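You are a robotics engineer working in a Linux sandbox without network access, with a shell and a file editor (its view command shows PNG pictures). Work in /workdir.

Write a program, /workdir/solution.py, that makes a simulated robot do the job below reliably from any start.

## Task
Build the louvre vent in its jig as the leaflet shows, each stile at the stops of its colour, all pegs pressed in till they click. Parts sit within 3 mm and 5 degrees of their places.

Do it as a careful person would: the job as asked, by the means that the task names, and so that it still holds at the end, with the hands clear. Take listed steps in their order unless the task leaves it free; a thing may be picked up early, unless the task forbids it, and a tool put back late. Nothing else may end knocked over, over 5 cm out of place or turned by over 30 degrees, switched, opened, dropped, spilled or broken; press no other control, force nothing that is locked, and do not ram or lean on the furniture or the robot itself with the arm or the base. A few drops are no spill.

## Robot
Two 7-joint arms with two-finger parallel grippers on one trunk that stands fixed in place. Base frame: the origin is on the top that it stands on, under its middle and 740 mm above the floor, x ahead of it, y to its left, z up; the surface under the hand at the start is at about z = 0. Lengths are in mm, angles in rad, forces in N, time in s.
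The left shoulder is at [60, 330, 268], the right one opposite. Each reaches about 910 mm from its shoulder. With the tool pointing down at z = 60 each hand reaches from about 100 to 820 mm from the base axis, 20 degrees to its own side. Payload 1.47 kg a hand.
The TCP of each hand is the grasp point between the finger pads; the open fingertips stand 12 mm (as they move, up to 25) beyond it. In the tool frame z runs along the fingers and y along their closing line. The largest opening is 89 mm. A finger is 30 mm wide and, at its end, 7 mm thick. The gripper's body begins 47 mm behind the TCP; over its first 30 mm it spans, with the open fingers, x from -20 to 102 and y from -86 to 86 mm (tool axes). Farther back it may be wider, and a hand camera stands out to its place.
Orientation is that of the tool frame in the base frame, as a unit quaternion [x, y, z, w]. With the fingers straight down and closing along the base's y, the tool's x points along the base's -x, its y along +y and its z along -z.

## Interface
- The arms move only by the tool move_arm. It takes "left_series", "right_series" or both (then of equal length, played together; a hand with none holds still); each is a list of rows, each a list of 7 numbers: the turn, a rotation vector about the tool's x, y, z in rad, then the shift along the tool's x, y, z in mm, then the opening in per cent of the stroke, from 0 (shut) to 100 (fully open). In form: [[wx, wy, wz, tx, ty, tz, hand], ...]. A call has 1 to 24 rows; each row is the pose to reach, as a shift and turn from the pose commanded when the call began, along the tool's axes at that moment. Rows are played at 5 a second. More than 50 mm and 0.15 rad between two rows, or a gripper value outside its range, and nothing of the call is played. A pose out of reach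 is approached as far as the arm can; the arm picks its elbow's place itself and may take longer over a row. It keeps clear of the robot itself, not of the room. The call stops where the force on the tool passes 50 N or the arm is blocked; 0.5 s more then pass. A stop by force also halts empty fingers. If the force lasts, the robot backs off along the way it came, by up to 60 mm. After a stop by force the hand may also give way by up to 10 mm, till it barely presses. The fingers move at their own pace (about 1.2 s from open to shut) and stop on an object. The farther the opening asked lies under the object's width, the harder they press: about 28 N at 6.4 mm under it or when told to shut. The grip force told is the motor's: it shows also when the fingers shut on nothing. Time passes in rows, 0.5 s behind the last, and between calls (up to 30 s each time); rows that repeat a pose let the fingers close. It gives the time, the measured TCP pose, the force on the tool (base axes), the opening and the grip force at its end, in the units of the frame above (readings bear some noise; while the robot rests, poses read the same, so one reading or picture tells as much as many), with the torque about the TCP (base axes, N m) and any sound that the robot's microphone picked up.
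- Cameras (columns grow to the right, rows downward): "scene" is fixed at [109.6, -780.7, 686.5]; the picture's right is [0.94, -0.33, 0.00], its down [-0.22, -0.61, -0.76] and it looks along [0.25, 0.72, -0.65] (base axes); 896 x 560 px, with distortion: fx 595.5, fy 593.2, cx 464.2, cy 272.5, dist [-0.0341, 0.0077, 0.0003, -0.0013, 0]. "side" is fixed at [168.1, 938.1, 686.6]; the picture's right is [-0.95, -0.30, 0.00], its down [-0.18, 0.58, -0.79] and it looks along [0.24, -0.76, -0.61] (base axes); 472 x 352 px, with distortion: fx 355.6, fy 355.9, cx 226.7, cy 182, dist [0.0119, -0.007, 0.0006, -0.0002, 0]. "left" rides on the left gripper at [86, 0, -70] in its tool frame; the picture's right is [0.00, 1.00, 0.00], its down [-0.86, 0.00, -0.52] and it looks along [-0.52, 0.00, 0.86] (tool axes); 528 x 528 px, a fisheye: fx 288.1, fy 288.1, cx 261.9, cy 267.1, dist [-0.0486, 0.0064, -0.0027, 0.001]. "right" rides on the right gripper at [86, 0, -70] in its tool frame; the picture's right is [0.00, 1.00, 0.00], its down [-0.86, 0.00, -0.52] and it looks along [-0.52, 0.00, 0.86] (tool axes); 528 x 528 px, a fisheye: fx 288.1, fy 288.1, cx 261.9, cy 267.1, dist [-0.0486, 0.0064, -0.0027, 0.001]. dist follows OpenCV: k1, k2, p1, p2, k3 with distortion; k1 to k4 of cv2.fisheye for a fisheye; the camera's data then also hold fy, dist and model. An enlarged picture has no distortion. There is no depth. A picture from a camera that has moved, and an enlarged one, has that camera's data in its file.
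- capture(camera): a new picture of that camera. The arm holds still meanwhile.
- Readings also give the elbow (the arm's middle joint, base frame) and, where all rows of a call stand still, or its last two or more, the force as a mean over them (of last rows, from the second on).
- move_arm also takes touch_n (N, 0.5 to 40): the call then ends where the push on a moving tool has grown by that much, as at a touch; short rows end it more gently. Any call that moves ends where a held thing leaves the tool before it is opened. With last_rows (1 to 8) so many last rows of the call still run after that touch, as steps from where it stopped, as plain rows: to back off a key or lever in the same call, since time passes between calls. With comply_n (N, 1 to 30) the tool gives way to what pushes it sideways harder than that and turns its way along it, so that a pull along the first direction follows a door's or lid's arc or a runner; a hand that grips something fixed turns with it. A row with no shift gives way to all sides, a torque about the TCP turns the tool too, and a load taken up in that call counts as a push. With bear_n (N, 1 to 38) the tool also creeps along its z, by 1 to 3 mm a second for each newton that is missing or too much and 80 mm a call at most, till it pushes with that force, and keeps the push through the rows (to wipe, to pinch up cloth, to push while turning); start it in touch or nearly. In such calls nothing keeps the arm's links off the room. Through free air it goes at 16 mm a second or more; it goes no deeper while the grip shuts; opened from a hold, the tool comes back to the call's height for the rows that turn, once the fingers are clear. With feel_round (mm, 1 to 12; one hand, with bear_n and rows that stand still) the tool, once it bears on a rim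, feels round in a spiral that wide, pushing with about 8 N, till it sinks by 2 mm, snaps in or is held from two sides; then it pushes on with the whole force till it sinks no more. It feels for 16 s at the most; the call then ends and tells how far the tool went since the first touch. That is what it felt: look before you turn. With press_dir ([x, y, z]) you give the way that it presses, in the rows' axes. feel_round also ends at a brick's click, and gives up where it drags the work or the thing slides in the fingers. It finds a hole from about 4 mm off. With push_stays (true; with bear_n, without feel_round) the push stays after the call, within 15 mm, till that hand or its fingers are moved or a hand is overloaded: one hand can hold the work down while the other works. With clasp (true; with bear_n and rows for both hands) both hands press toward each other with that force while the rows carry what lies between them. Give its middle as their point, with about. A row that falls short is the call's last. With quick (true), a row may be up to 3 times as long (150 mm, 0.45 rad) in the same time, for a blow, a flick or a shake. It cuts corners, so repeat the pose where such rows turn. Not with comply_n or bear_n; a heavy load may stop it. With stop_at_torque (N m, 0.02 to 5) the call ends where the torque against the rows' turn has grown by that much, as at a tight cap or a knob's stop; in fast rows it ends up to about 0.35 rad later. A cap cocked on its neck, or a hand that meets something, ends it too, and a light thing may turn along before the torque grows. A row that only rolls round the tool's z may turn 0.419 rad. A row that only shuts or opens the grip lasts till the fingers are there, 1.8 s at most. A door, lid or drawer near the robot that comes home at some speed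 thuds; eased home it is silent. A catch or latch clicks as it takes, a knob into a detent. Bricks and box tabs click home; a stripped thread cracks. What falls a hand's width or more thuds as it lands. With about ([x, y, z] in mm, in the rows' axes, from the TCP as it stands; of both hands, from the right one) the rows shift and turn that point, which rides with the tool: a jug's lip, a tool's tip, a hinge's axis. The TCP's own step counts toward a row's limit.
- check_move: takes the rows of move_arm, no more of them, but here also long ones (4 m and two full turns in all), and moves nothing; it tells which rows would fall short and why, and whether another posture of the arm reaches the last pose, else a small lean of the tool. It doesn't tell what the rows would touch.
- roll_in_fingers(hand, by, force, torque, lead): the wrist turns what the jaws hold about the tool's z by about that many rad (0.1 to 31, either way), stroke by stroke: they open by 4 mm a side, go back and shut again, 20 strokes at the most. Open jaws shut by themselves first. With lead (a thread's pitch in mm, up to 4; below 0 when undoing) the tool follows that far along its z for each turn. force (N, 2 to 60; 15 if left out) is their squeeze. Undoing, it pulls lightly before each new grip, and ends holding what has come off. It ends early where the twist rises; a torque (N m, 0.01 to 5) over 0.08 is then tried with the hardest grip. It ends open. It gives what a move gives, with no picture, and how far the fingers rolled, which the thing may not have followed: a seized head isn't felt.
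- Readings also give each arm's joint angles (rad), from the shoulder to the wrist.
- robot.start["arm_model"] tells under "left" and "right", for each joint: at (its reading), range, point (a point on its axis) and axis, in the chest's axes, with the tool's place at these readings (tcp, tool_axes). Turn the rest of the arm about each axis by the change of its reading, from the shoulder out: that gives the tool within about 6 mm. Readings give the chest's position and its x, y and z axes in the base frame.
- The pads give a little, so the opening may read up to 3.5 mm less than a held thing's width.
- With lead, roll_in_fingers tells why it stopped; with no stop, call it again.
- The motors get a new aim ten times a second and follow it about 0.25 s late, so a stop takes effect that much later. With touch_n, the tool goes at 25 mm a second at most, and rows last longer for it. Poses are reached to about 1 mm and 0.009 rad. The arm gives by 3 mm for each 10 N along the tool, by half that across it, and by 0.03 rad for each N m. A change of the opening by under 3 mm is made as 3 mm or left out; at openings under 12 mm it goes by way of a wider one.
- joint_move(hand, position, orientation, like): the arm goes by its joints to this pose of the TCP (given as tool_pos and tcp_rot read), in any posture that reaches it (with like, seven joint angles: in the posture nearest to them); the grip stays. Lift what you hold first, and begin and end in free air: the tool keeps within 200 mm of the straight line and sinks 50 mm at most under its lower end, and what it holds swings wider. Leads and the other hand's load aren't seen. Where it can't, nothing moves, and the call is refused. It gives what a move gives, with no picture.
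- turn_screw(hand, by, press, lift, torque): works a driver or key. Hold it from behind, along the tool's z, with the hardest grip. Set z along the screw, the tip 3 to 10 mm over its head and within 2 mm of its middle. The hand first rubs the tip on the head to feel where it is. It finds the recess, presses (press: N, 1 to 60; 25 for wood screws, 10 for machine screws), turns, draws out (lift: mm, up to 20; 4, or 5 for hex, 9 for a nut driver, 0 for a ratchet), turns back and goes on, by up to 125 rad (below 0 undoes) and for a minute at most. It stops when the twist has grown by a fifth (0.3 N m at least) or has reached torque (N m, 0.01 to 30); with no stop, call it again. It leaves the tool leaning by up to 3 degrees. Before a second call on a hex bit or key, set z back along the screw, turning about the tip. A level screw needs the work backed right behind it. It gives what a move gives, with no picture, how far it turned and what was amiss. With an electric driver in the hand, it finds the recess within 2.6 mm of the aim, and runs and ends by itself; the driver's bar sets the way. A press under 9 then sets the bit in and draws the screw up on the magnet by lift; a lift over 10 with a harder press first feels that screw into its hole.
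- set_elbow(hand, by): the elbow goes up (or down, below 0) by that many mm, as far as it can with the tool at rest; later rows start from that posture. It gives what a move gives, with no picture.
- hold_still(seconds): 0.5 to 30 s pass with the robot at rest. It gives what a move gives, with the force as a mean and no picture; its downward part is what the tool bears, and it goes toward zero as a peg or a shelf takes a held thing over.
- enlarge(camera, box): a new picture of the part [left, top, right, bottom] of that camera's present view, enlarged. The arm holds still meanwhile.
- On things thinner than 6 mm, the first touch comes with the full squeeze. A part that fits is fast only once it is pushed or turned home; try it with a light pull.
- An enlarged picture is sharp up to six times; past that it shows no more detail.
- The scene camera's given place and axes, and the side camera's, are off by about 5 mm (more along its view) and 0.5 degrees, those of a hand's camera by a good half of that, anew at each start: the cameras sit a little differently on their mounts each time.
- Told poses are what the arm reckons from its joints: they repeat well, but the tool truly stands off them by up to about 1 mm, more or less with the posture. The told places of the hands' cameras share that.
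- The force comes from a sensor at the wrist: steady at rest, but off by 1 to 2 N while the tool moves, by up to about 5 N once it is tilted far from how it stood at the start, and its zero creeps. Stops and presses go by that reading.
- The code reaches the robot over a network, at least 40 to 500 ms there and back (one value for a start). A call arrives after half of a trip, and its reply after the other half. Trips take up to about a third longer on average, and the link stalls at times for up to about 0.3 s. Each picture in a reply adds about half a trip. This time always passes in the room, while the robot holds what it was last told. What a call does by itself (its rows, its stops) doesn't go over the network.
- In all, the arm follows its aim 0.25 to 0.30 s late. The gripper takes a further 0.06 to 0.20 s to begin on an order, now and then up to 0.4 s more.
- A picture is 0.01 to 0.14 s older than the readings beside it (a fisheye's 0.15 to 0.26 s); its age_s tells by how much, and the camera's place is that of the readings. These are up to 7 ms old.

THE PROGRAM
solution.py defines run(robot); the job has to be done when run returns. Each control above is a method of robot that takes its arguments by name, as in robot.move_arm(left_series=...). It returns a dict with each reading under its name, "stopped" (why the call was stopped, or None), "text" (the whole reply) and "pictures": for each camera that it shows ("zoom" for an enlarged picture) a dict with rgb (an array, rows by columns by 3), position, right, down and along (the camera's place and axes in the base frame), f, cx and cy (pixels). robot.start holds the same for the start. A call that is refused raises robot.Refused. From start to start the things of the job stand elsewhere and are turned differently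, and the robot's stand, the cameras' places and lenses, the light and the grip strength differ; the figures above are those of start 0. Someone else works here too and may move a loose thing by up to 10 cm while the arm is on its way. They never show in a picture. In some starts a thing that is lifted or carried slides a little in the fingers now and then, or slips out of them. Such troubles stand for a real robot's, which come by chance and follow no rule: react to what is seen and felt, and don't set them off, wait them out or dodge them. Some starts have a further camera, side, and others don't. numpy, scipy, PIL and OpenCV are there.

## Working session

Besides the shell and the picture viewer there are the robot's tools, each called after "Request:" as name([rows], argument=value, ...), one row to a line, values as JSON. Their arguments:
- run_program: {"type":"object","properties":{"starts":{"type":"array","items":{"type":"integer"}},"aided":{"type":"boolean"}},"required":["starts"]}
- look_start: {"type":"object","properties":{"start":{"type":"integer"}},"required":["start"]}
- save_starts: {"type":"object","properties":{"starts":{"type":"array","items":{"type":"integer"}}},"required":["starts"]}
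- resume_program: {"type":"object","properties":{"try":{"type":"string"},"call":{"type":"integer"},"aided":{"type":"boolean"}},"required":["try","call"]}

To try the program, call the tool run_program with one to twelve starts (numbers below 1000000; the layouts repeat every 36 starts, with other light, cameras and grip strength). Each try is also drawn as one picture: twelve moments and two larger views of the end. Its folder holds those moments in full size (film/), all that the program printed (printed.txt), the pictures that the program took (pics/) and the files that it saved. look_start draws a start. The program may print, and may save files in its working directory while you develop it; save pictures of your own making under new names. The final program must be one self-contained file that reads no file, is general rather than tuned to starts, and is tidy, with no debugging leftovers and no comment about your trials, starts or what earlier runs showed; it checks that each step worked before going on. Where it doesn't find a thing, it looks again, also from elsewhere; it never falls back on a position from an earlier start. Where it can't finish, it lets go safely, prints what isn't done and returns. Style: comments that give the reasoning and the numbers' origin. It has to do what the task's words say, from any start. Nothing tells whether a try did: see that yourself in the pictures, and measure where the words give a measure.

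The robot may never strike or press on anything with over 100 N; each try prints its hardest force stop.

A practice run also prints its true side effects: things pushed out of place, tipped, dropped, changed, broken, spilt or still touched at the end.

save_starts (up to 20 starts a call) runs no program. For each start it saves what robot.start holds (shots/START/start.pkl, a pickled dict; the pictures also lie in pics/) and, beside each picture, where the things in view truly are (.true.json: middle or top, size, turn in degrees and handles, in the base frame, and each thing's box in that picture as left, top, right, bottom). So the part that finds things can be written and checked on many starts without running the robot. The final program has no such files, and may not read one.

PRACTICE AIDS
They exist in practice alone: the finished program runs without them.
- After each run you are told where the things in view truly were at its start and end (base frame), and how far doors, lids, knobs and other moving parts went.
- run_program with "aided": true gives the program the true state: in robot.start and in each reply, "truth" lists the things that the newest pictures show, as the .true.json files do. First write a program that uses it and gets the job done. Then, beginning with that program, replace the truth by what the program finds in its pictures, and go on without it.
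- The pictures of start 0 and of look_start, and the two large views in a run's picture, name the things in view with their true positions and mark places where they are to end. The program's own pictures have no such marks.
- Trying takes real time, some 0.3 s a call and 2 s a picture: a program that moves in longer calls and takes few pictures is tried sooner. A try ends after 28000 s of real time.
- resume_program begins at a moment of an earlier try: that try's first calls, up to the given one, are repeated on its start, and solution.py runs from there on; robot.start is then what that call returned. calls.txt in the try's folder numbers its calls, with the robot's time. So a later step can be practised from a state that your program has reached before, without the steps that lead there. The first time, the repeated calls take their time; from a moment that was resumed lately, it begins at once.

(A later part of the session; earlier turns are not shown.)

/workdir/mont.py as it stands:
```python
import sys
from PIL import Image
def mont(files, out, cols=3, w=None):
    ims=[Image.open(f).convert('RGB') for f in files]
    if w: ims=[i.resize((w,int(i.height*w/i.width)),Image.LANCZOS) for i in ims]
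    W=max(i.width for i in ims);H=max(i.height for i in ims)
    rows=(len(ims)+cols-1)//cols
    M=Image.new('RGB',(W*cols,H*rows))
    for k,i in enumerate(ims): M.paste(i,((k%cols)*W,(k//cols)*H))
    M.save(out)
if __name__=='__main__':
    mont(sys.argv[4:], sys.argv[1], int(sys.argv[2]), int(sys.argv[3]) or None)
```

```bash
cd /workdir && cat src/f_bench.py
```

```text
# ---------------------------------------------------------------------------------------------
# The bench: what stands on it, and how a hand gets about without touching it
# ---------------------------------------------------------------------------------------------

class Thing:
    def __init__(self, shape, place, fixed=False):
        self.shape, self.place = shape, place
        self.fixed = fixed      # part of the room, or already in its place in the vent
        self.clicked = False
        self.views = []         # of a thing that rests at an unknown height and tilt: where it was found

    @property
    def middle(self):
        return apply(self.place, self.shape.middle)

    @property
    def top(self):
        """The level of the face that is up; at its middle, if the thing is tilted."""
        return self.middle[2] + ((self.shape.body(1e4) - self.shape.middle) @ upward(self.place)).max()

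    @property
    def standing(self):
        return self.place[2, 2] > 0.9

    @property
    def faces(self):
        """The faces by which a long part can be lifted, the most upward first. A slat that
        stands or slants may be in a slot or in its grooves, and only comes out by its edge."""
        if self.shape is SLAT and self.place[2, 2] > 0.6:
            return [EZ]
        faces = sorted((EY, -EY, EZ, -EZ), key=lambda face: -self.place[2, :3] @ face)
        return [face for face in faces if self.place[2, :3] @ face > 0.45]

    def solids(self, grow=0.0):
        return self.shape.solids(self.place, grow)

    def off(self, seat):
        """How far its furthest corner is from where it should be."""
        corners = self.shape.body(1e4)
        return np.linalg.norm(apply(self.place, corners) - apply(seat, corners), axis=1).max()


# How a thing can rest: its pose but for x, y and yaw, the height of its top, and the share of its
# edges that a true find shows (look-alikes stay below it).
Rest = namedtuple("Rest", "pose top share")
RESTS = {
    RED_STILE: [Rest(np.eye(4), 40, 0.6)],
    BLUE_STILE: [Rest(np.eye(4), 40, 0.6)],
    RAIL: [Rest(np.eye(4), 40, 0.62)],
    SLAT: [Rest(shift(z=30), 52, 0.55)],
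    BLOCK: [Rest(np.eye(4), BLOCK_TOP, 0.6)],
    BEAD: [Rest(np.eye(4), 12, 0.65)],
    CORNER_PEG: [Rest(shift(z=5) @ turn(EY, np.pi / 2) @ shift(z=-27), 5, 0.68)],
    BUTTON_PEG: [Rest(shift(7, 0, 7.85) @ turn(EY, np.radians(79)) @ shift(z=-26), 6, 0.52),    # on tip and head
                 Rest(shift(7, 0, 8) @ turn(EY, np.pi / 2) @ shift(z=-26), 8, 0.52)],           # on its head's side
}


def rolled(shape, half_height, quarters):
    place = shift(z=half_height) @ turn(EX, quarters * np.pi / 2) @ shift(z=-shape.middle[2])
    return Rest(place, 2 * half_height, 0.58)


FALLEN = {shape: rests[:1] for shape, rests in RESTS.items()}       # how it can rest after a fall
FALLEN[SLAT] = [rolled(SLAT, 4, 1), Rest(shift(z=18), 40, 0.58)]
FALLEN[RAIL] += [rolled(RAIL, 15, 1), rolled(RAIL, 20, 2)]
for stile in (RED_STILE, BLUE_STILE):
    FALLEN[stile] += [rolled(stile, 16, 1), rolled(stile, 16, -1), rolled(stile, 20, 2)]
for peg in (CORNER_PEG, BUTTON_PEG):        # one that slips out upright may land on its flat tip
    FALLEN[peg].append(Rest(np.eye(4), peg.length, 0.58))
LEVELS = (0, PLATE, 24, 38, FRAME_TOP, FRAME_TOP + 12)      # tops that a part may fall on
SURE = 0.8      # the mark of a fallen thing that is plainly seen; look-alikes stay well below it
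KIT = {RED_STILE: 1, BLUE_STILE: 1, RAIL: 2, SLAT: 5, BLOCK: 1, BEAD: 2, CORNER_PEG: 4, BUTTON_PEG: 4}


def in_axes_of(place, turns, shifts):
    """A spread that is given about and along the bench's axes, in the axes of a thing."""
    mix = place[:3, :3].T ** 2
    return np.sqrt(np.r_[mix @ np.square(turns), mix @ np.square(shifts)])


class Bench:
    def __init__(self, robot):
        self.both = [Arm(robot, side) for side in ("right", "left")]
        self.arms = self.both           # those that can work at the jig
        self.back = np.inf              # the hands keep in front of this x
        self.active = None
        self.things = []
        self.missed = []                # where a peg seemed to stand in the block, but could not be taken

    def all(self, shape, fixed=None):
        return [thing for thing in self.things if thing.shape is shape and fixed in (None, thing.fixed)]

    def solids(self, *but, seen=np.eye(4)):
        """The boxes of all things but some, for what they hide. seen is where the jig appears."""
        return [(seen @ middle, half) for thing in self.things if thing not in but and thing.shape is not POST
                for middle, half in thing.solids(-0.25)]

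    # ----- Getting about

    def room(self, tool, gap, but=None, load=()):
        """How far the hand, and the boxes that it carries, stay from all other things."""
        boxes = [*hand_boxes(gap), *load]
        middles = np.array([(tool @ middle)[:3, 3] for middle, _ in boxes])
        spans = np.array([np.abs((tool @ middle)[:3, :3]) @ half for middle, half in boxes])
        heights = (middles - spans)[:, 2]
        # The fingers may come down to the bench itself, within its error and that of what they are to take.
        if heights[:4].min() < min(0, but.shape.lowest(but.place) if but else 0) - 1:
            return heights.min()
        room = min(60, heights[4:].min(), self.back - (middles + spans)[:, 0].max())
        for thing in self.things:
            if thing is not but and np.linalg.norm(thing.place[:3, 3] - tool[:3, 3]) < thing.shape.radius + 330:
                centre = apply(inv(tool), thing.place[:3, 3])[None]
                near = [one for one in (load if thing.shape is POST else boxes)
                        if distances(centre, [one])[0] < thing.shape.radius + room]
                if near:
                    room = min(room, distances(apply(inv(tool) @ thing.place, thing.shape.skin), near).min())
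                if near and room < 12:      # a finger's corner may point between the skin's points
                    room = min(room, distances(apply(tool, finger_corners(gap)), thing.solids()).min())
        return room

    def peg_routes(self, arm, goal, load):
        """A peg that slips out must neither fall between the slats nor roll far. So it is carried
        round the vent, not over it, and as low as things allow."""
        def tip(tool):
            return (tool @ inv(arm.grip))[:3, 3]

        parts, lines = np.linspace(0, 1, 20), []
        ring = [(x, y) for x in (-140, 140) for y in (-165, 165, tip(goal)[1])]
        for vias in itertools.chain(*(itertools.permutations(ring, count) for count in range(3))):
            corners = np.array([tip(arm.aimed)[:2], *vias, tip(goal)[:2]])
            marks = np.r_[0, np.cumsum(np.linalg.norm(np.diff(corners, axis=0), axis=1))]
            line = np.array([np.interp(parts * marks[-1], marks, values) for values in corners.T]).T
            over_vent = ramp((np.abs(line) - (107, 132)).max(1), 25, -25).mean()
            lines.append((marks[-1] * (1 + 6 * over_vent), len(lines), line))
        turning = [arm.blend(arm.drawn_in(arm.aimed), arm.drawn_in(goal), part) for part in parts]
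        for _, _, line in sorted(lines)[:3]:
            level = [pose((*spot, 0) - tip(tool)) @ tool for spot, tool in zip(line, turning)]
            heights = [next((z for z in range(25, 200, 15)
                             if self.room(shift(z=z) @ tool, arm.gap, arm.load, load) >= 20), np.inf) for tool in level]
            if max(heights) < np.inf:
                way = [shift(z=z) @ tool for z, tool in zip(ndimage.maximum_filter1d(heights, 3), level)]
                if max(map(arm.strain, way)) < np.inf:
                    yield way + [goal]

    def routes(self, arm, goal, gap):
        """Ways up, across and down: first the low ones that keep 25 mm from everything, then the freest.
        The way that does not rise at all is for a hand that has to stay under the other arm's shoulder."""
        load = arm.load.shape.solids(inv(arm.grip)) if arm.load else ()
        start, tight = arm.aimed, []
        short = apart(start, goal) < 150 and angle_apart(start, goal) < 0.3
        if apart(start, goal) < 12 and angle_apart(start, goal) < 0.1:
            yield [goal]
        if arm.load and isinstance(arm.load.shape, Peg):
            yield from self.peg_routes(arm, goal, load)
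        for height, round_about in itertools.product((110, 140, 170, 230, 340, 0), (False, True)):
            up, down = (shift(z=max(0, height - end[2, 3])) @ end for end in (start, goal))
            across = (up, down) if short else (arm.drawn_in(up), arm.drawn_in(down))
            way = distinct([up, across[0], *[arm.detour(*across)] * round_about, across[1], down])
            steps = arm.between(way, 35, 0.3)[:-1]
            room = min([self.room(tool, gap, arm.load, load) for tool in steps], default=60)
            cramped = any(arm.cramp(tool) > 0 for tool in steps)
            way = distinct([start, *way, goal])[1:] or [goal]
            if room >= 25 and not cramped:
                yield way
            else:
                tight.append((min(room, 25) - 10 * cramped, -len(tight), way))
        tight.sort(reverse=True)
        yield from (way for room, _, way in tight if room >= min(8, tight[0][0]))

    def travel(self, arm, goal, opening=None):
        self.use(arm)
        for _ in range(3):
            routes = self.routes(arm, goal, max(arm.gap, opening or 0))
            first = next(routes)
            way = next(filter(arm.can_follow, itertools.chain([first], routes)), first)
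            arm.sweep(*way, goal, opening=opening)      # the last pose twice, to come to rest
            arm.raise_elbow()
            if apart(arm.tool, goal) < 2.5 and angle_apart(arm.tool, goal) < 0.03:
                return
            if arm.wound:
                self.freshen(arm)
        raise Trouble(f"the {arm.side} hand fell short of its aim")

    def park(self, arm):
        """Out to the arm's own side, 330 mm up: higher than the leaflets, clear of the other arm."""
        bearing = 1.0 if arm.side == "left" else -1.0
        goal = inv(arm.origin) @ flat(*arm.told_shoulder[:2], 330, bearing) @ shift(330) @ HALF_TURN @ DOWN
        for again in range(3):
            if apart(arm.tool, goal) > 20:
                if arm.wound and (again or arm.tool[2, 3] > 200):
                    arm.move(shift(z=40) @ arm.aimed)
                    arm.roll_back()
                routes = self.routes(arm, goal, arm.gap)
                first = next(routes)
                arm.sweep(*next(filter(arm.can_follow, itertools.chain([first], routes)), first))
                arm.raise_elbow()

    def freshen(self, arm):
        """Untangle an arm's joints where there is room for it."""
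        self.use(arm)
        self.park(arm)
        if arm.tool[2, 3] > 250:
            arm.unwind()

    def use(self, arm):
        """One arm works at a time."""
        if arm is not self.active:
            for other in self.both:
                if other is not arm:
                    self.park(other)
            self.active = arm

    def view_pose(self, arm, point, distance, yaw, slant):
        """The camera looks at the point from that far, slant rad off the plumb line."""
        tool = turn(EZ, yaw) @ turn(EY, np.arctan2(-arm.camera[0, 2], arm.camera[2, 2]) - slant) @ DOWN
        return pose(point - distance * (tool @ arm.camera)[:3, 2] - (tool @ arm.camera)[:3, 3]) @ tool

    def look_over(self, point, height):
        """Bring a camera over a point, or as near to that as a hand gets. Returns its arm, or None."""
        options = []
        for arm, yaw, back in itertools.product(self.arms, np.arange(12) * np.pi / 6, (0, 70, 140, 210)):
            spot = point[:2] + back * unit(arm.shoulder[:2] + (380, 0) - point[:2])
            # The hand hides what lies far toward the fingers, so the point is kept 12 degrees
            # from the camera's plumb line.
            tool = flat(*spot, height + CAMERA_AT[2], yaw) @ shift(CAMERA_AT[0] - 0.2 * height) @ DOWN
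            cost = arm.strain(tool) + back / 25 + 2.5 * (arm is not self.active) + angle_apart(arm.tool, tool) / 4
            options.append((cost, len(options), arm, tool))
        for cost, _, arm, tool in sorted(options):
            if cost < np.inf and self.room(tool, FULL_GAP) > 25:
                self.use(arm)
                if arm.reaches([tool]):
                    with contextlib.suppress(Trouble):      # a view from short of it will do
                        self.travel(arm, tool, FULL_GAP)
                    return arm
        return None

    # ----- The jig, and each camera's calibration on it

    def jig_views(self):
        """The pictures from the start, then new ones from high up, near and far from each shoulder."""
        for arm in self.arms:
            yield arm.first_view
        for arm, (x, y) in itertools.product(self.arms, ((340, -200), (340, 100), (480, -100))):
            side = 1 if arm.side == "left" else -1
            self.travel(arm, flat(*(arm.shoulder[:2] + (x, y * side)), 380, np.pi) @ DOWN, FULL_GAP)
            yield arm.look()

    def find_jig(self):
        """From here on, all poses are in the jig's frame."""
        for arm in self.both:
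            arm.roll_back()
        for view in self.jig_views():
            plan = Plan(view, view.eye + 100 * view.frame[:3, 2], 420, PLATE, 2.0)
            for guess in itertools.islice(plan.search(JIG, np.eye(4), 0.04), 2):
                guess = max(guess, guess @ HALF_TURN, key=lambda place: plan.looks_like(JIG, place, np.mean))
                place, share = fit([view], JIG, guess, [0.005, 0.005, 0.04, 5, 5, 4], 5)
                if share > 0.55 and plan.looks_like(JIG, place, np.mean) > 0.3:
                    origin = flat(*place[:2, 3], 0, yaw_of(place))
                    for arm in self.arms:
                        arm.origin = origin
                    feet = [(0, 0)] + [arm.told_shoulder[:2] for arm in self.arms]
                    self.things = [Thing(JIG, np.eye(4), True)]
                    self.things += [Thing(POST, inv(origin) @ shift(*foot), True) for foot in feet]
                    return
        raise Trouble("the jig was not found")

    def find_leaflet(self):
        """It is the one tall thing near the work. Until it is found, the hands stay above it."""
        for spot in ((60, 0), (100, -150), (100, 150)):
            arm = self.look_over(np.array(spot, float), 420)
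            if arm is None:
                continue
            view = arm.look()
            plan = Plan(view, (150, spot[1]), 400, 0, 3.0)
            for guess in itertools.islice(plan.search(LEAFLET, np.eye(4), 0.03), 3):
                # Its long lower edge makes the search vague about where along it the leaflet stands.
                guesses = [guess @ shift(y=y) for y in (0, 30, -30, 60, -60)]
                place, share = best_fit([view], LEAFLET, guesses, [0.002, 0.03, 0.04, 20, 20, 1], 18, enough=0.88)
< truncated lines 281-404 >
...             note("cand", shape.name, thing.middle, share, looks, in_sight) if share > 0.4 and looks > 0.1 else 0
                if (share > (0.42 if small else rest.share) and looks > 0.25 and in_sight > 0.85
                        and thing.middle[0] < self.back):
                    finds.append((share + looks / 4, len(finds), thing))
            for _, _, thing in sorted(finds, reverse=True):
                if len(self.all(shape)) == KIT[shape] or self.overlaps(shape, thing.place):
                    continue
                if small:
                    # A peg is only some 30 pixels long, and shadows pass for one. Enlarged, they don't.
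                    close = self.look_at(arm, thing)
                    thing.place, share = self.measure(close, thing, 1.5, widely=True)
                    note("close", thing.middle, share)
                    show(close, [thing], "close")
                    if share < rest.share or self.overlaps(shape, thing.place):
                        continue
                self.things.append(thing)

    def fallen_guesses(self, view, shape, centre):
        """The likeliest poses for each way in which the shape can rest, at each level."""
        small, known = isinstance(shape, Peg), [(middle, half + 2) for middle, half in self.solids()]
        for rest, level in itertools.product(FALLEN[shape], LEVELS):
            plan = Plan(view, centre, 150 + shape.radius, level + rest.top, 1.25 if small else 2.0)
            places = itertools.islice(plan.search(shape, shift(z=level) @ rest.pose, 0.13 if small else 0.04), 30)
            yield from itertools.islice((place for place in places if not hidden(
                np.array([[*apply(place, shape.middle)[:2], plan.z + 3]]), view.eye, known)[0]),
                1 + KIT[shape] - len(self.all(shape)))

    def settle(self, thing):
        """Fit a long thing to all its views: one view leaves open how high it lies and how it is
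        tilted. So it is lifted and swung about its top, again and again while that helps."""
        share, others = 0.0, self.solids()
        rolls = (0.4, 0.8) if thing.shape is SLAT else (0.4,)
        for _ in range(4):
            ray, along = unit(thing.middle - thing.views[-1].eye), thing.place[:3, 0]
            top = pose((*thing.middle[:2], thing.top))
            swings = [0.15 * np.cross(EZ, along), *np.outer(rolls, along)]
            guesses = [pose(far * ray) @ top @ turn(swing) @ inv(top) @ thing.place
                       for swing in [0 * along, *swings, *np.negative(swings)] for far in (0, 9, -9)]
            spread = in_axes_of(thing.place, (0.2, 0.2, 0.06), (6, 6, 10))
            thing.place = best_fit(thing.views, thing.shape, guesses, spread, 6.0, others)[0]
            before, (thing.place, share) = share, fit(thing.views, thing.shape, thing.place, spread, 3.0, others)
            if not max(before + 0.03, 0.3) < share < 0.75:
                break

    def known_edges(self, view):
        """The edges of all known things in a view: their points, pixels, tangents, and how well they show."""
        edges = [(np.zeros((0, 3)), np.zeros((0, 2)), np.zeros((0, 2)), np.zeros(0))]
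        for thing in self.things:
            points, pixels, tangents, scale, _ = drawn_edges(view, thing.shape, thing.place, self.solids(thing))
            edges.append((apply(thing.place, points), pixels, tangents, edge_marks(view, pixels, tangents, scale)))
        return [np.concatenate(column) for column in zip(*edges)]

    def own_share(self, view, thing, known):
        """The share of a find's edges that show. Edges that belong to known things count for
        little. Those that show where it should hide them count against it, as do ends out of sight."""
        points, known_pixels, known_tangents, known_marks = known
        _, pixels, tangents, scale, lengthwise = drawn_edges(view, thing.shape, thing.place, self.solids(thing))
        marks = edge_marks(view, pixels, tangents, np.maximum(0.25 * scale, 1.0))
        ways = (known_pixels - pixels[:, None]) / scale[:, None, None]
        normals = tangents[:, ::-1] * (1, -1)
        along, across = (np.abs(np.einsum("ikc,ic->ik", ways, axis)) for axis in (tangents, normals))
        borrowed = ((across < 1.3) & (along < 2.5) & (np.abs(tangents @ known_tangents.T) > 0.97)).any(1)
        through = known_marks[hidden(points, view.eye, thing.solids(-1.5))]
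        share = share_of(np.where(borrowed, np.minimum(marks, 0.35), marks), lengthwise)
        share *= 1 - 0.4 * overshoot(view, thing.shape, thing.place, self.solids(thing))
        unseen = 1 - view.sees(apply(thing.place, thing.shape.body(1e4))).mean()
        return share - 0.6 * np.maximum(through - 0.3, 0).sum() / (len(through) + 8) - 0.4 * unseen

    def search_fallen(self, arm, views, shape, centre, hints):
        """What may have come to rest anywhere near centre, on its side or on other things, each
        with a mark. hints are poses in a seat or a slot that it may have dropped into."""
        small, view, rough = isinstance(shape, Peg), views[-1], []
        known = [self.known_edges(one) for one in views]
        hints = [hint for hint in hints if view.sees(hint[None, :3, 3])[0]]
        for guess in hints + list(self.fallen_guesses(view, shape, centre)):
            thing = Thing(shape, guess)
            thing.views = [view]
            thing.place, share = self.measure(view, thing, 2.0 if small else 6.0)
            if share > 0.25 and self.could_rest(thing, hints, 12):
                mark = self.own_share(view, thing, known[-1]) + self.colour_mark(view, thing) / 3
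                rough.append((mark, len(rough), thing))
        finds, tried = [], []
        for _, _, thing in sorted(rough, reverse=True):
            corners = apply(thing.place, shape.body(1e4))
            if len(tried) == 8 or any(np.linalg.norm(corners[:, None] - other, axis=2).min(1).max() < 5
                                      for other in tried):
                continue
            tried.append(corners)
            if small:
                thing.views = [self.look_at(arm, thing)]
                thing.place, _ = self.measure(thing.views[0], thing, 1.5, widely=True)
                share = self.own_share(thing.views[0], thing, self.known_edges(thing.views[0]))
            else:
                thing.views = list(views)
                self.settle(thing)
                share = np.mean([self.own_share(one, thing, edges) for one, edges in zip(views, known)])
            looks = self.colour_mark(view, thing)
            note("fallen", shape.name, to_six(thing.place), share, looks, self.could_rest(thing, hints, 3.5), self.would_topple(thing))
            if share > 0.35 and looks > 0.2 and self.could_rest(thing, hints, 3.5):
                finds.append((share + looks / 5 - 0.15 * self.would_topple(thing), thing))
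        return finds

    def colour_mark(self, view, thing):
        shape, small = thing.shape, isinstance(thing.shape, Peg)
        if small and thing.standing:
            return 0.5      # its colours do not show from above
        plan = Plan(view, thing.middle, shape.radius + 40, thing.top, 1.25 if small else 2.0)
        # Only its tag tells one stile from the other, so none of its colours may be amiss.
        return plan.looks_like(shape, thing.place, min if thing.standing and not shape.symmetric else np.mean)

    def could_rest(self, thing, hints, slack):
        """Whether the thing is borne by something and sunk into nothing, within slack mm."""
        points, sunk = apply(thing.place, thing.shape.skin), self.overlaps(thing.shape, thing.place, slack)
        if any(apart(thing.place, hint) < 8 and abs(thing.place[:3, 2] @ hint[:3, 2]) > 0.97 for hint in hints):
            # Holes and grooves are not left out of the boxes, so a part in its seat overlaps them.
            return not any(other.shape is thing.shape for other in sunk)
        lowest = points[:, 2].min()
        return not sunk and lowest > -slack and min(lowest, distances(points, self.solids()).min()) < slack

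    def would_topple(self, thing):
        """Whether the thing's middle lies clearly outside the points that may bear it."""
        points = apply(thing.place, thing.shape.skin)
        heights = np.minimum(points[:, 2], distances(points, self.solids(thing)))
        feet = points[heights < max(heights.min(), 0) + 3.5, :2].astype(np.float32)
        return cv2.pointPolygonTest(cv2.convexHull(feet), thing.middle[:2].tolist(), True) < -4

    def search_block(self):
        """Which pegs stand in the block's holes."""
        for block in self.all(BLOCK):
            arm = self.look_over(block.middle, 210)
            if not arm:
                continue
            view = arm.look(np.vstack([apply(shift(z=z) @ block.place, BLOCK.body(1e4)) for z in (0, 38)]))
            block.place = max((self.measure(view, Thing(BLOCK, block.place @ spin), 4.0, but=block)
                               for spin in (np.eye(4), HALF_TURN)), key=lambda result: result[1])[0]
            mouth = lattice(box(-2, 2, -2, 2, 12, 12), 2)
            rim = [apply(turn(EZ, k * np.pi / 8), (7.5, 0, 12)) for k in range(16)]
            for x, y in itertools.product(BLOCK_HOLES, (18, -18)):
                foot = block.place @ shift(x, y, BLOCK_FLOOR)
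                # An empty hole is less than half as bright as the shady side of its rim. A pale peg
                # fills it with light; a black one shows by its outline.
                light = (np.median(view.brightness(apply(foot, mouth)))
                         / np.percentile(view.brightness(apply(foot, rim)), 20))
                share = fit([view], BUTTON_PEG, foot, [0.03, 0.03, 0, 0.7, 0.7, 0.7], 1.5, block.solids(-0.25))[1]
                shape = CORNER_PEG if y > 0 and light > 0.55 else BUTTON_PEG if share > 0.5 else None
                note("hole", x, y, light, share)
                if (shape in self.missing(KIT) and self.overlaps(shape, foot) in ([], [block])
                        and sum(apart(foot, place) < 4 for place in self.missed) < 3):
                    self.things.append(Thing(shape, foot))

    def missing(self, shapes):
        return [shape for shape in shapes if len(self.all(shape)) < KIT[shape]]

    def survey(self, shapes, near, height, looks):
        """Look over a point, then over the bench round it, until nothing of these shapes is missing."""
        grid = np.array(list(itertools.product((-120, 60, 240), (-440, -250, 0, 250, 440))), float)
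        near = np.array(near[:2], float)
        spots = sorted((spot for spot in grid if np.linalg.norm(spot - near) > 60),
                       key=lambda spot: np.linalg.norm(spot - near))
        for spot in [near, *spots][:looks]:
            if not self.missing(shapes):
                break
            arm = self.look_over(spot, height)
            view = arm and arm.look()
            for shape in self.missing(shapes) if arm else ():
                self.search(arm, view, shape, spot, 1.1 * height)

    def find_again(self, lost, hints):
        """Look for a thing that was moved or fell: from above its last place, then from round about."""
        shape, count, small = lost.shape, len(self.all(lost.shape)), isinstance(lost.shape, Peg)
        if small and lost.standing and distances(lost.place[None, :3, 3], [
                one for block in self.all(BLOCK) for one in block.solids()])[0] < 0:
            # It stood in the block, which may have been moved with all that stands in it.
            self.things = [thing for thing in self.things if thing.shape is not BLOCK
                           and (thing.fixed or not isinstance(thing.shape, Peg) or not thing.standing)]
            self.missed.append(lost.place)
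            self.survey([BLOCK], lost.middle, 300, 5)
            self.search_block()
        views, finds = [], []
        for aside in ((-60, 50), (20, -30), (-70, -110), (70, 110), (-130, 60), (90, -120)):
            if len(self.all(shape)) > count or any(mark > SURE for mark, _ in finds):
                break
            centre = max([(0.6, lost), *finds], key=lambda find: find[0])[1].middle
            arm = self.look_over(centre[:2] + aside, 270)
            if not arm:
                continue
            view = arm.look()
            views = [*views[-1:], view]
            # Whatever moved this thing may have moved its neighbours.
            for thing in [thing for thing in self.things if not thing.fixed and apart(thing.place, lost.place) < 160]:
                if (not (isinstance(thing.shape, Peg) and thing.standing) and thing.shape is not BLOCK
                        and view.sees(apply(thing.place, thing.shape.skin)).all()
                        and not self.confirm(arm, thing, 3.0, widely=not isinstance(thing.shape, Peg), view=view)):
                    self.things.remove(thing)
                    count -= thing.shape is shape
            for other in self.missing(KIT):
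                if other is not shape or small:
                    self.search(arm, view, other, lost.middle, 300)
            # A long part's height takes two views to tell; a peg's shows by its size when enlarged.
            if len(self.all(shape)) <= count and (len(views) > 1 or small):
                finds += self.search_fallen(arm, views, shape, centre, hints)
        if small and len(self.all(shape)) <= count and not any(mark > SURE for mark, _ in finds):
            self.survey([shape], lost.middle, 300, 16)      # it may have rolled a long way
        for mark, thing in sorted(finds, key=lambda find: -find[0]):
            # More than one is missing where the rack was moved; then all of them show equally well.
            if (shape in self.missing(KIT) and (mark > SURE or len(self.all(shape)) <= count)
                    and not any(other.shape is shape for other in self.overlaps(shape, thing.place))):
                self.things.append(thing)
                show(thing.views[-1], [thing], "fallen")

    def confirm(self, arm, thing, reach, widely=False, view=None, least=0.5):
        """Measure a resting thing from where the hand is. False if it is not there any more."""
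        if view is None or isinstance(thing.shape, Peg):
            view = self.look_at(arm, thing)
        place, share = self.measure(view, thing, reach, widely)
        if thing.views:     # they help to place it, but only the new view tells that it is still there
            share = fit([view], thing.shape, place, np.zeros(6), reach, self.solids(thing))[1]
        note("confirm", thing.shape.name, arm.side, share, to_six(inv(thing.place) @ place))
        show(view, [Thing(thing.shape, place)], "take")
        # A pale peg hardly stands out from its block, nor a fallen part from the vent.
        if share > min(least, 0.3 if thing.shape is CORNER_PEG and thing.standing else 0.4 if thing.views else 1):
            thing.place = place
            return True
        return False
```

View /workdir/runs/051_start35/film.png

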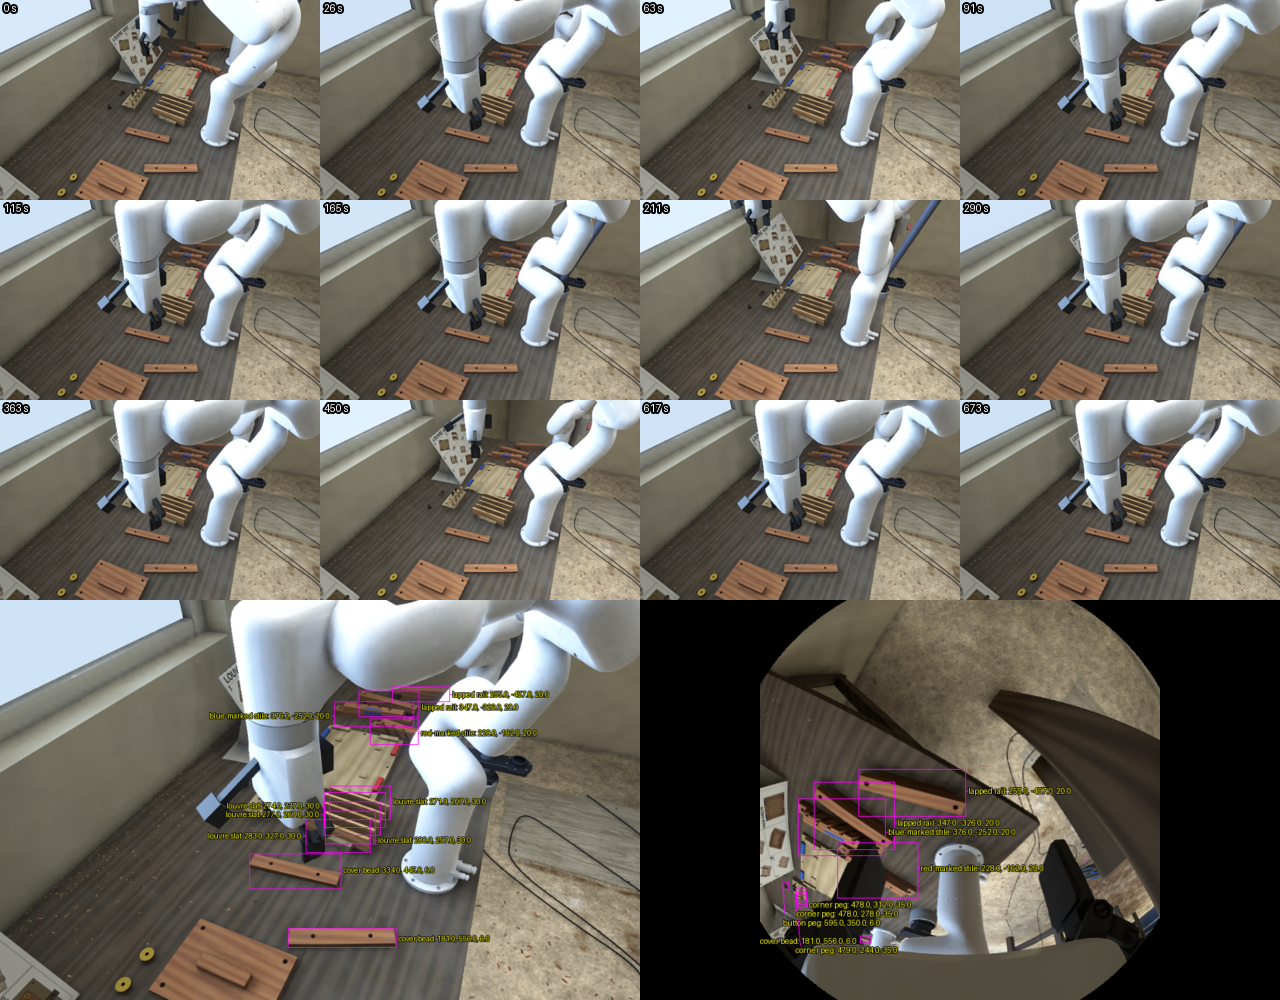

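```bash
cd /workdir && cat src/d_find.py && sed -n 275,345p src/f_bench.py && cat dev/off.py
```

```text
# ---------------------------------------------------------------------------------------------
# Finding: a picture is laid flat at the height of a part's top, and searched for that top
# ---------------------------------------------------------------------------------------------

def bench_tint(rgb):
    """A first guess at the bench's colour in a picture from above it: the darker third of the middle."""
    pixels = np.asarray(rgb, float)[40:280, 100:430].reshape(-1, 3)
    return np.median(pixels[pixels.sum(1) <= np.percentile(pixels.sum(1), 35)], axis=0)


def ramp(values, zero, one):
    return np.clip((values - zero) / (one - zero), 0, 1)


def upward(place):
    """Which of a thing's own axes, with its sign, is nearest to pointing up."""
    k = np.abs(place[2, :3]).argmax()
    return np.eye(3)[k] * np.sign(place[2, k])


class Plan:
    """What a view shows of the level z around a point, as a map of edges and colours."""

    BEARINGS = 12

    def __init__(self, view, centre, radius, z, grain):
        self.z, self.grain, self.eye, self.centre = z, grain, view.eye, np.array([*centre[:2], 0.0])
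        ticks = np.arange(-radius, radius, grain)
        self.corner = np.array(centre[:2], float) - radius
        x, y = np.meshgrid(ticks + centre[0], ticks + centre[1], indexing="ij")
        points = np.stack([x, y, 0 * x + z], -1)
        self.seen = view.sees(points)
        fine = view.focal[0] * grain / max(view.eye[2] - z, 50)      # picture pixels to a cell
        self.rgb = view.sample(cv2.GaussianBlur(view.rgb, (0, 0), max(0.4 * fine, 0.3)), view.pixels(points))
        self.colours = self.colour_maps(view.tint)

    def colour_maps(self, tint):
        """How well each cell has each colour. Ratios to the bench's take out the camera's cast."""
        red, green, blue = np.moveaxis(np.log((cv2.GaussianBlur(self.rgb, (0, 0), 0.8) + 2) / tint), -1, 0)
        warm, yellow, light = red - green, green - blue, (red + green + blue) / 3

        def disc(size):
            return cv2.getStructuringElement(cv2.MORPH_ELLIPSE, (int(size / self.grain) | 1,) * 2)

        floor = np.percentile(light[self.seen], 20) if self.seen.any() else 0
        # The bench's own brightness near each cell: a mean over the cells that are about as dark.
        bench = (self.seen & (np.abs(light - floor) < 0.35)).astype(np.float32)
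        total, weight = (cv2.GaussianBlur(values, (0, 0), 20 / self.grain) for values in (light * bench, bench))
        shade = (total + 0.01 * floor) / (weight + 0.01) - light
        maps = {
            "red": ramp(warm, 0.4, 0.6),
            "blue": ramp(yellow, -0.25, -0.45),
            "brown": ramp(warm, 0.09, 0.17) * ramp(warm, 0.6, 0.45) * ramp(yellow, 0.0, 0.08),
            "tan": ramp(warm, 0.13, 0.07) * ramp(yellow, -0.02, 0.05) * ramp(light - floor, 0.2, 0.45),
            "pale": ramp(warm, 0.3, 0.22) * ramp(yellow, 0.04, 0.13) * ramp(light - floor, 0.4, 0.7),
            "white": ramp(yellow, 0.06, 0.0) * ramp(yellow, -0.4, -0.3) * ramp(light - floor, 0.3, 0.6),
            "bench": ramp(light - floor, 0.45, 0.3),
            "dark": ramp(cv2.morphologyEx(light, cv2.MORPH_BLACKHAT, disc(16)), 0.1, 0.3),
            # A black peg has a highlight along its middle, so its flanks and shadow count for it.
            "black": cv2.dilate(ramp(shade, 0.03, 0.2) * ramp(warm, 0.2, 0.1) * ramp(yellow, -0.45, -0.3), disc(12)),
        }
        return {name: (values * self.seen).astype(np.float32) for name, values in maps.items()}

    def edge_maps(self):
        """For each bearing of an edge's normal, how strong such an edge is in or next to a cell."""
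        log = cv2.GaussianBlur(np.log(self.rgb + 25), (0, 0), 0.8)
        dx, dy = np.gradient(log, axis=(0, 1))
        xx, xy, yy = (dx * dx).sum(-1), (dx * dy).sum(-1), (dy * dy).sum(-1)
        inner = ndimage.binary_erosion(self.seen, iterations=3)
        maps = []
        for angle in np.arange(self.BEARINGS) * np.pi / self.BEARINGS:
            power = np.maximum((xx - yy) * np.cos(2 * angle) + 2 * xy * np.sin(2 * angle), 0)
            strength = (power / (power + 0.06 ** 2) * inner).astype(np.float32)
            maps.append(cv2.GaussianBlur(cv2.dilate(strength, np.ones((2, 2))), (0, 0), 0.8))
        return maps

    def cast(self, points, eye):
        """Where points appear on this level."""
        return eye + (points - eye) * (self.z - eye[2]) / (points - eye)[..., 2:]

    def cells(self, points):
        return np.round((points[..., :2] - self.corner) / self.grain).astype(int)

    def outline(self, shape, place):
        """The shape's edges near this level, as the eye would see them in the middle of the plan:
        where they fall on the level, and the bearings of their normals."""
        points, tangents = shape.edges(apply(inv(place), self.eye - self.centre))
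        ends = apply(place, np.array([points, points + tangents]))
        ends = ends[:, (np.abs(ends[0, :, 2] - self.z) < 9.5) & (np.abs(ends[1, :, 2] - ends[0, :, 2]) < 0.8)]
        points, ahead = self.cast(ends[:, ::max(1, ends.shape[1] // 70)], self.eye - self.centre)
        normals = np.arctan2(*(ahead - points).T[1::-1]) + np.pi / 2
        return points, np.round(normals / np.pi * self.BEARINGS).astype(int) % self.BEARINGS

    def patches(self, shape, place):
        """The shape's patches that lie near this level, or would if it were not tilted."""
        if isinstance(shape, Peg) and place[2, 2] > 0.9:
            return [(shape.colour, apply(place, [shape.length * EZ]))]
        above = apply(place, shape.middle)[2] - self.z
        return [(colour, apply(place, spots)) for colour, spots in shape.patches
                if abs(above + (spots.mean(0) - shape.middle) @ upward(place)) < 12]

    def search(self, shape, rest, yaw_step):
        """Places of a shape that lies as in the pose rest but for x, y and yaw, the likeliest first."""
        patches = [(colour, spots[::1 + len(spots) // 8]) for colour, spots in self.patches(shape, rest)]
        size, pad = len(self.seen), int((shape.radius + 40) / self.grain)
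        edges = [np.pad(values, pad) for values in self.edge_maps()]
        colours = {colour: np.pad(self.colours[colour], pad) for colour, _ in patches}

        def mean_over(maps, spots):
            total = np.zeros((size, size), np.float32)
            for values, (i, j) in zip(maps, np.round(spots[:, :2] / self.grain).astype(int) + pad):
                total += values[i:i + size, j:j + size]
            return total / max(len(spots), 1)

        best, best_yaw = np.zeros((size, size), np.float32), np.zeros((size, size))
        upright = shape.symmetric and abs(rest[2, 2]) > 0.9
        for yaw in np.arange(0, 2 * np.pi if not upright else yaw_step if isinstance(shape, Peg) else np.pi, yaw_step):
            spin = turn(EZ, yaw)
            points, bearings = self.outline(shape, spin @ rest)
            score = mean_over([edges[k] for k in bearings], points)
            score *= 0.1 + sum(mean_over(itertools.repeat(colours[colour]), apply(spin, spots))
                               for colour, spots in patches) / max(len(patches), 1)
            best_yaw[score > best] = yaw
            best = np.maximum(best, score)
        body = shape.body(2.0)
        while best.max() > 0.12:
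            i, j = np.unravel_index(best.argmax(), best.shape)
            place = flat(*(self.corner + self.grain * np.array([i, j])), 0, best_yaw[i, j]) @ rest
            yield place
            for a, b in np.unique(np.vstack([self.cells(apply(place, body)), (i, j)]), axis=0):
                best[max(a - 2, 0):max(a + 3, 0), max(b - 2, 0):max(b + 3, 0)] = 0

    def looks_like(self, shape, place, over=min):
        """How well the patches that are in sight have their colours: the worst of them, 0 to 1."""
        patches, marks = self.patches(shape, place), []
        for colour, spots in patches:
            i, j = np.clip(self.cells(self.cast(spots, self.eye)), 0, len(self.seen) - 1).T
            if self.seen[i, j].mean() > 0.5:
                marks.append(self.colours[colour][i, j][self.seen[i, j]].mean())
        return over(marks) if len(marks) > 0.45 * len(patches) else 0.0

            view = arm.look()
            plan = Plan(view, (150, spot[1]), 400, 0, 3.0)
            for guess in itertools.islice(plan.search(LEAFLET, np.eye(4), 0.03), 3):
                # Its long lower edge makes the search vague about where along it the leaflet stands.
                guesses = [guess @ shift(y=y) for y in (0, 30, -30, 60, -60)]
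                place, share = best_fit([view], LEAFLET, guesses, [0.002, 0.03, 0.04, 20, 20, 1], 18, enough=0.88)
                if share > 0.78:
                    self.things.append(Thing(LEAFLET, place, True))
                    self.back = place[0, 3] + LEAFLET_FOOT      # a wall stands somewhere behind it
                    return
        raise Trouble("the leaflet was not found")

    def sight_jig(self, arm):
        """Measure the jig from several sides and slants: pairs of the camera's told pose and the jig's
        pose before the camera. The bench round the jig also gives this camera's colour cast."""
        outward = np.arctan2(*-arm.shoulder[1::-1]) + np.pi
        bench = lattice(box(-170, 170, -200, 200, 0, 0), 10)
        bench = bench[distances(bench, JIG.boxes) > 15]
        sightings, colours = [], []
        for twist, slant in ((1.7, 0.15), (1.7, 0.85), (0, 0.55), (0, 0.1), (-1.7, 0.15), (-1.7, 0.85)):
            tools = [self.view_pose(arm, np.r_[out * unit(-arm.shoulder[:2]), PLATE], 270, outward + twist, slant)
                     for out in (0, 50, -50, 100)]
            tool = min(tools, key=arm.strain)
            if arm.strain(tool) == np.inf or self.room(tool, FULL_GAP) < 25:
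                continue
            self.use(arm)
            if arm.wound:
                self.freshen(arm)
            if not arm.reaches([tool]):
                continue
            self.travel(arm, tool, FULL_GAP)
            view, others = arm.look(), self.solids(*self.all(JIG))
            place, _ = fit([view], JIG, np.eye(4), [0.02] * 3 + [8] * 3, 10, others)
            place, share = fit([view], JIG, place, [0.02] * 3 + [8] * 3, 2, others)
            if share > 0.45:
                sightings.append((view.told, inv(view.frame) @ place))
                colours.append(view.sample(view.rgb, view.pixels(bench))[view.sees(bench)])
                arm.tint = np.median(np.vstack(colours), axis=0) + 2
        return sightings

    def calibrate(self, arm, sightings, doubt):
        """The camera's true place on the hand, and the jig's in this arm's reckoning: only the right
        camera place makes all sightings agree. doubt is how far the jig may be off, in mm."""
        spread = np.repeat([0.006, 4, doubt / 1000, doubt], 3)

        def misses(twelve):
            mount, origin = from_six(twelve[:6]), arm.origin @ from_six(twelve[6:])
            errors = [to_six(inv(origin) @ camera @ mount @ jig) / ([0.002] * 3 + [0.4] * 3)
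                      for camera, jig in sightings]
            return np.concatenate([*errors, twelve / spread])

        twelve = np.zeros(12)
        for loss in ("soft_l1", "cauchy"):      # the second all but ignores a view that was misread
            twelve = optimize.least_squares(misses, twelve, x_scale=([0.01] * 3 + [1] * 3) * 2, loss=loss, f_scale=2).x
        arm.mount, arm.origin = from_six(twelve[:6]), arm.origin @ from_six(twelve[6:])
        note("calib", arm.side, len(sightings), twelve[:3] * 1000, twelve[3:6], twelve[6:9] * 1000, twelve[9:], np.abs(misses(np.r_[twelve[:6], np.zeros(6)]))[:-12].reshape(-1, 6).max(1, initial=0))

    def calibrate_arms(self):
        """An arm that hardly gets to the jig takes the other's reckoning of it, and only relays stray parts."""
        sightings = {arm: self.sight_jig(arm) for arm in self.both[::-1]}
        able = [arm for arm in sightings if len(sightings[arm]) >= 4]
        if not able:
            raise Trouble("no hand gets round the jig to measure it")
        self.arms = able
        for arm in able:
            self.calibrate(arm, sightings[arm], 100)
        for arm in set(self.both) - set(able):
            arm.origin = able[0].origin
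            self.calibrate(arm, sightings[arm], 1)

    # ----- The loose parts
# offline helpers: load the sources, views with a run's calibration
import sys; sys.path.insert(0,'/workdir/dev')
from lib import *
import pickle
def note(*a): print(*a)
def show(*a): pass
for _f in sorted(glob.glob('/workdir/src/*.py')): exec(compile(open(_f).read(),_f,'exec'))
CAM=pose((86,0,-70),np.array([[0,1,0],[-0.8558,0,-0.5173],[-0.5173,0,0.8558]]).T)
def state(run,k='*'): return pickle.load(open(sorted(glob.glob(f'/workdir/runs/{run}/state{k}*.pkl') or glob.glob(f'/workdir/runs/{run}*/state{k}*.pkl'))[-1],'rb'))
def picfile(run,n):
    d=sorted(glob.glob(f'/workdir/runs/{run}*'))[0]
    if not os.path.exists(d+'/log.txt'): return glob.glob(f'{d}/pics/{n:03d}_*.png')[0]
    ns=[int(l.split()[0]) for l in open(d+'/log.txt') if l.split()[1] in ('capture','enlarge')]
    fs=sorted(glob.glob(d+'/pics/*.png'),key=lambda f:int(os.path.basename(f).split('_')[0]))
    return fs[len(fs)-len(ns):][ns.index(n)]
def getview(run,n,arm,gap=88.8):
    f=picfile(run,n)
    v=View(loadpic(f),inv(arm['origin']),arm['mount'],[],arm['tint'])
    v.tool=inv(arm['origin'])@v.told@inv(CAM); v.blockers=[(v.tool@m,h+1) for m,h in hand_boxes(gap)[:7]]
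    return v
def overlay(view,items,s=2,others=()):
    im=cv2.resize(view.rgb.astype(np.uint8),None,fx=s,fy=s,interpolation=cv2.INTER_CUBIC)
    for shape,place in items:
        _,px,*_=drawn_edges(view,shape,place,others)
        for u in px: cv2.circle(im,tuple(np.round(((u+0.5)*s-0.5)*16).astype(int)),14,(0,255,0),-1,cv2.LINE_AA,4)
    return im
import re
SH={s.name:s for s in list(globals().values()) if isinstance(s,Shape)}
def p6(t):
    v=np.array([float(x) for x in re.findall(r'-?\d+\.?\d*(?:e-?\d+)?',t)][:6]); v[:3]=np.radians(v[:3]); return from_six(v)
def f6(m): a=to_six(m); return f"<{np.degrees(a[:3]).round(1)} {a[3:].round(1)}>"
def events(run):
    d=sorted(glob.glob(f'/workdir/runs/{run}*'))[0]; st=state(run); arms={a['side']:a for a in st['arms']}
    for l in open(d+'/notes.txt'):
        m=re.match(r'\[(\d+)\] (\w+) (.*)',l)
        if not m: continue
        n,kind,rest=int(m[1]),m[2],m[3]
        if kind=='take': grip=p6(rest); wd=[float(x) for x in re.findall(r'\d+\.?\d*',rest[rest.index('>'):].replace('float64',''))]
        if kind=='confirm':
            m=re.match(r'(.*) (left|right) ',rest); shape,side=SH[m[1]],m[2]
        if kind in('confirm','held'): yield n,kind,shape,arms[side],grip,wd,rest
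```

```bash
cd /workdir && python3 mont.py /tmp/m.png 3 528 runs/051_start35/pics/000_left.png runs/051_start35/pics/000_right.png runs/051_start35/pics/015_right.png runs/051_start35/pics/022_right.png runs/051_start35/pics/027_right.png runs/051_start35/pics/042_left.png; head -c 1500 runs/051_start35/truth.txt
```

```text
1 [('red-marked stile', [228.0, -162.0, 20.0]), ('lapped rail', [347.0, -326.0, 20.0]), ('cover bead', [334.0, 445.0, 6.0]), ('blue-marked stile', [376.0, -252.0, 20.0]), ('lapped rail', [255.0, -457.0, 20.0]), ('cover bead', [181.0, 556.0, 6.0]), ('louvre slat', [283.0, 327.0, 30.0]), ('louvre slat', [280.0, 297.0, 30.0]), ('louvre slat', [277.0, 267.0, 30.0]), ('louvre slat', [274.0, 237.0, 30.0]), ('louvre slat', [271.0, 207.0, 30.0]), ('corner peg', [478.0, 312.0, 35.0]), ('button peg', [591.0, 240.0, 7.0]), ('corner peg', [478.0, 278.0, 35.0]), ('button peg', [595.0, 350.0, 6.0]), ('corner peg', [479.0, 244.0, 35.0])]
2 [('red-marked stile', [228.0, -162.0, 20.0]), ('lapped rail', [347.0, -326.0, 20.0]), ('cover bead', [334.0, 445.0, 6.0]), ('blue-marked stile', [376.0, -252.0, 20.0]), ('lapped rail', [255.0, -457.0, 20.0]), ('cover bead', [181.0, 556.0, 6.0]), ('louvre slat', [283.0, 327.0, 30.0]), ('louvre slat', [280.0, 297.0, 30.0]), ('louvre slat', [277.0, 267.0, 30.0]), ('louvre slat', [274.0, 237.0, 30.0]), ('louvre slat', [271.0, 207.0, 30.0]), ('corner peg', [478.0, 312.0, 35.0]), ('button peg', [591.0, 240.0, 7.0]), ('corner peg', [478.0, 278.0, 35.0]), ('button peg', [595.0, 350.0, 6.0]), ('corner peg', [479.0, 244.0, 35.0])]
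3 [('red-marked stile', [228.0, -162.0, 20.0]), ('lapped rail', [347.0, -326.0, 20.0]), ('cover bead', [334.0, 445.0, 6.0]), ('blue-marked stile', [376.0, -252.0, 20.0]), ('lapped rail', [255.0, -457.0, 20.0]), ('cover bead', [181.0, 556.
```

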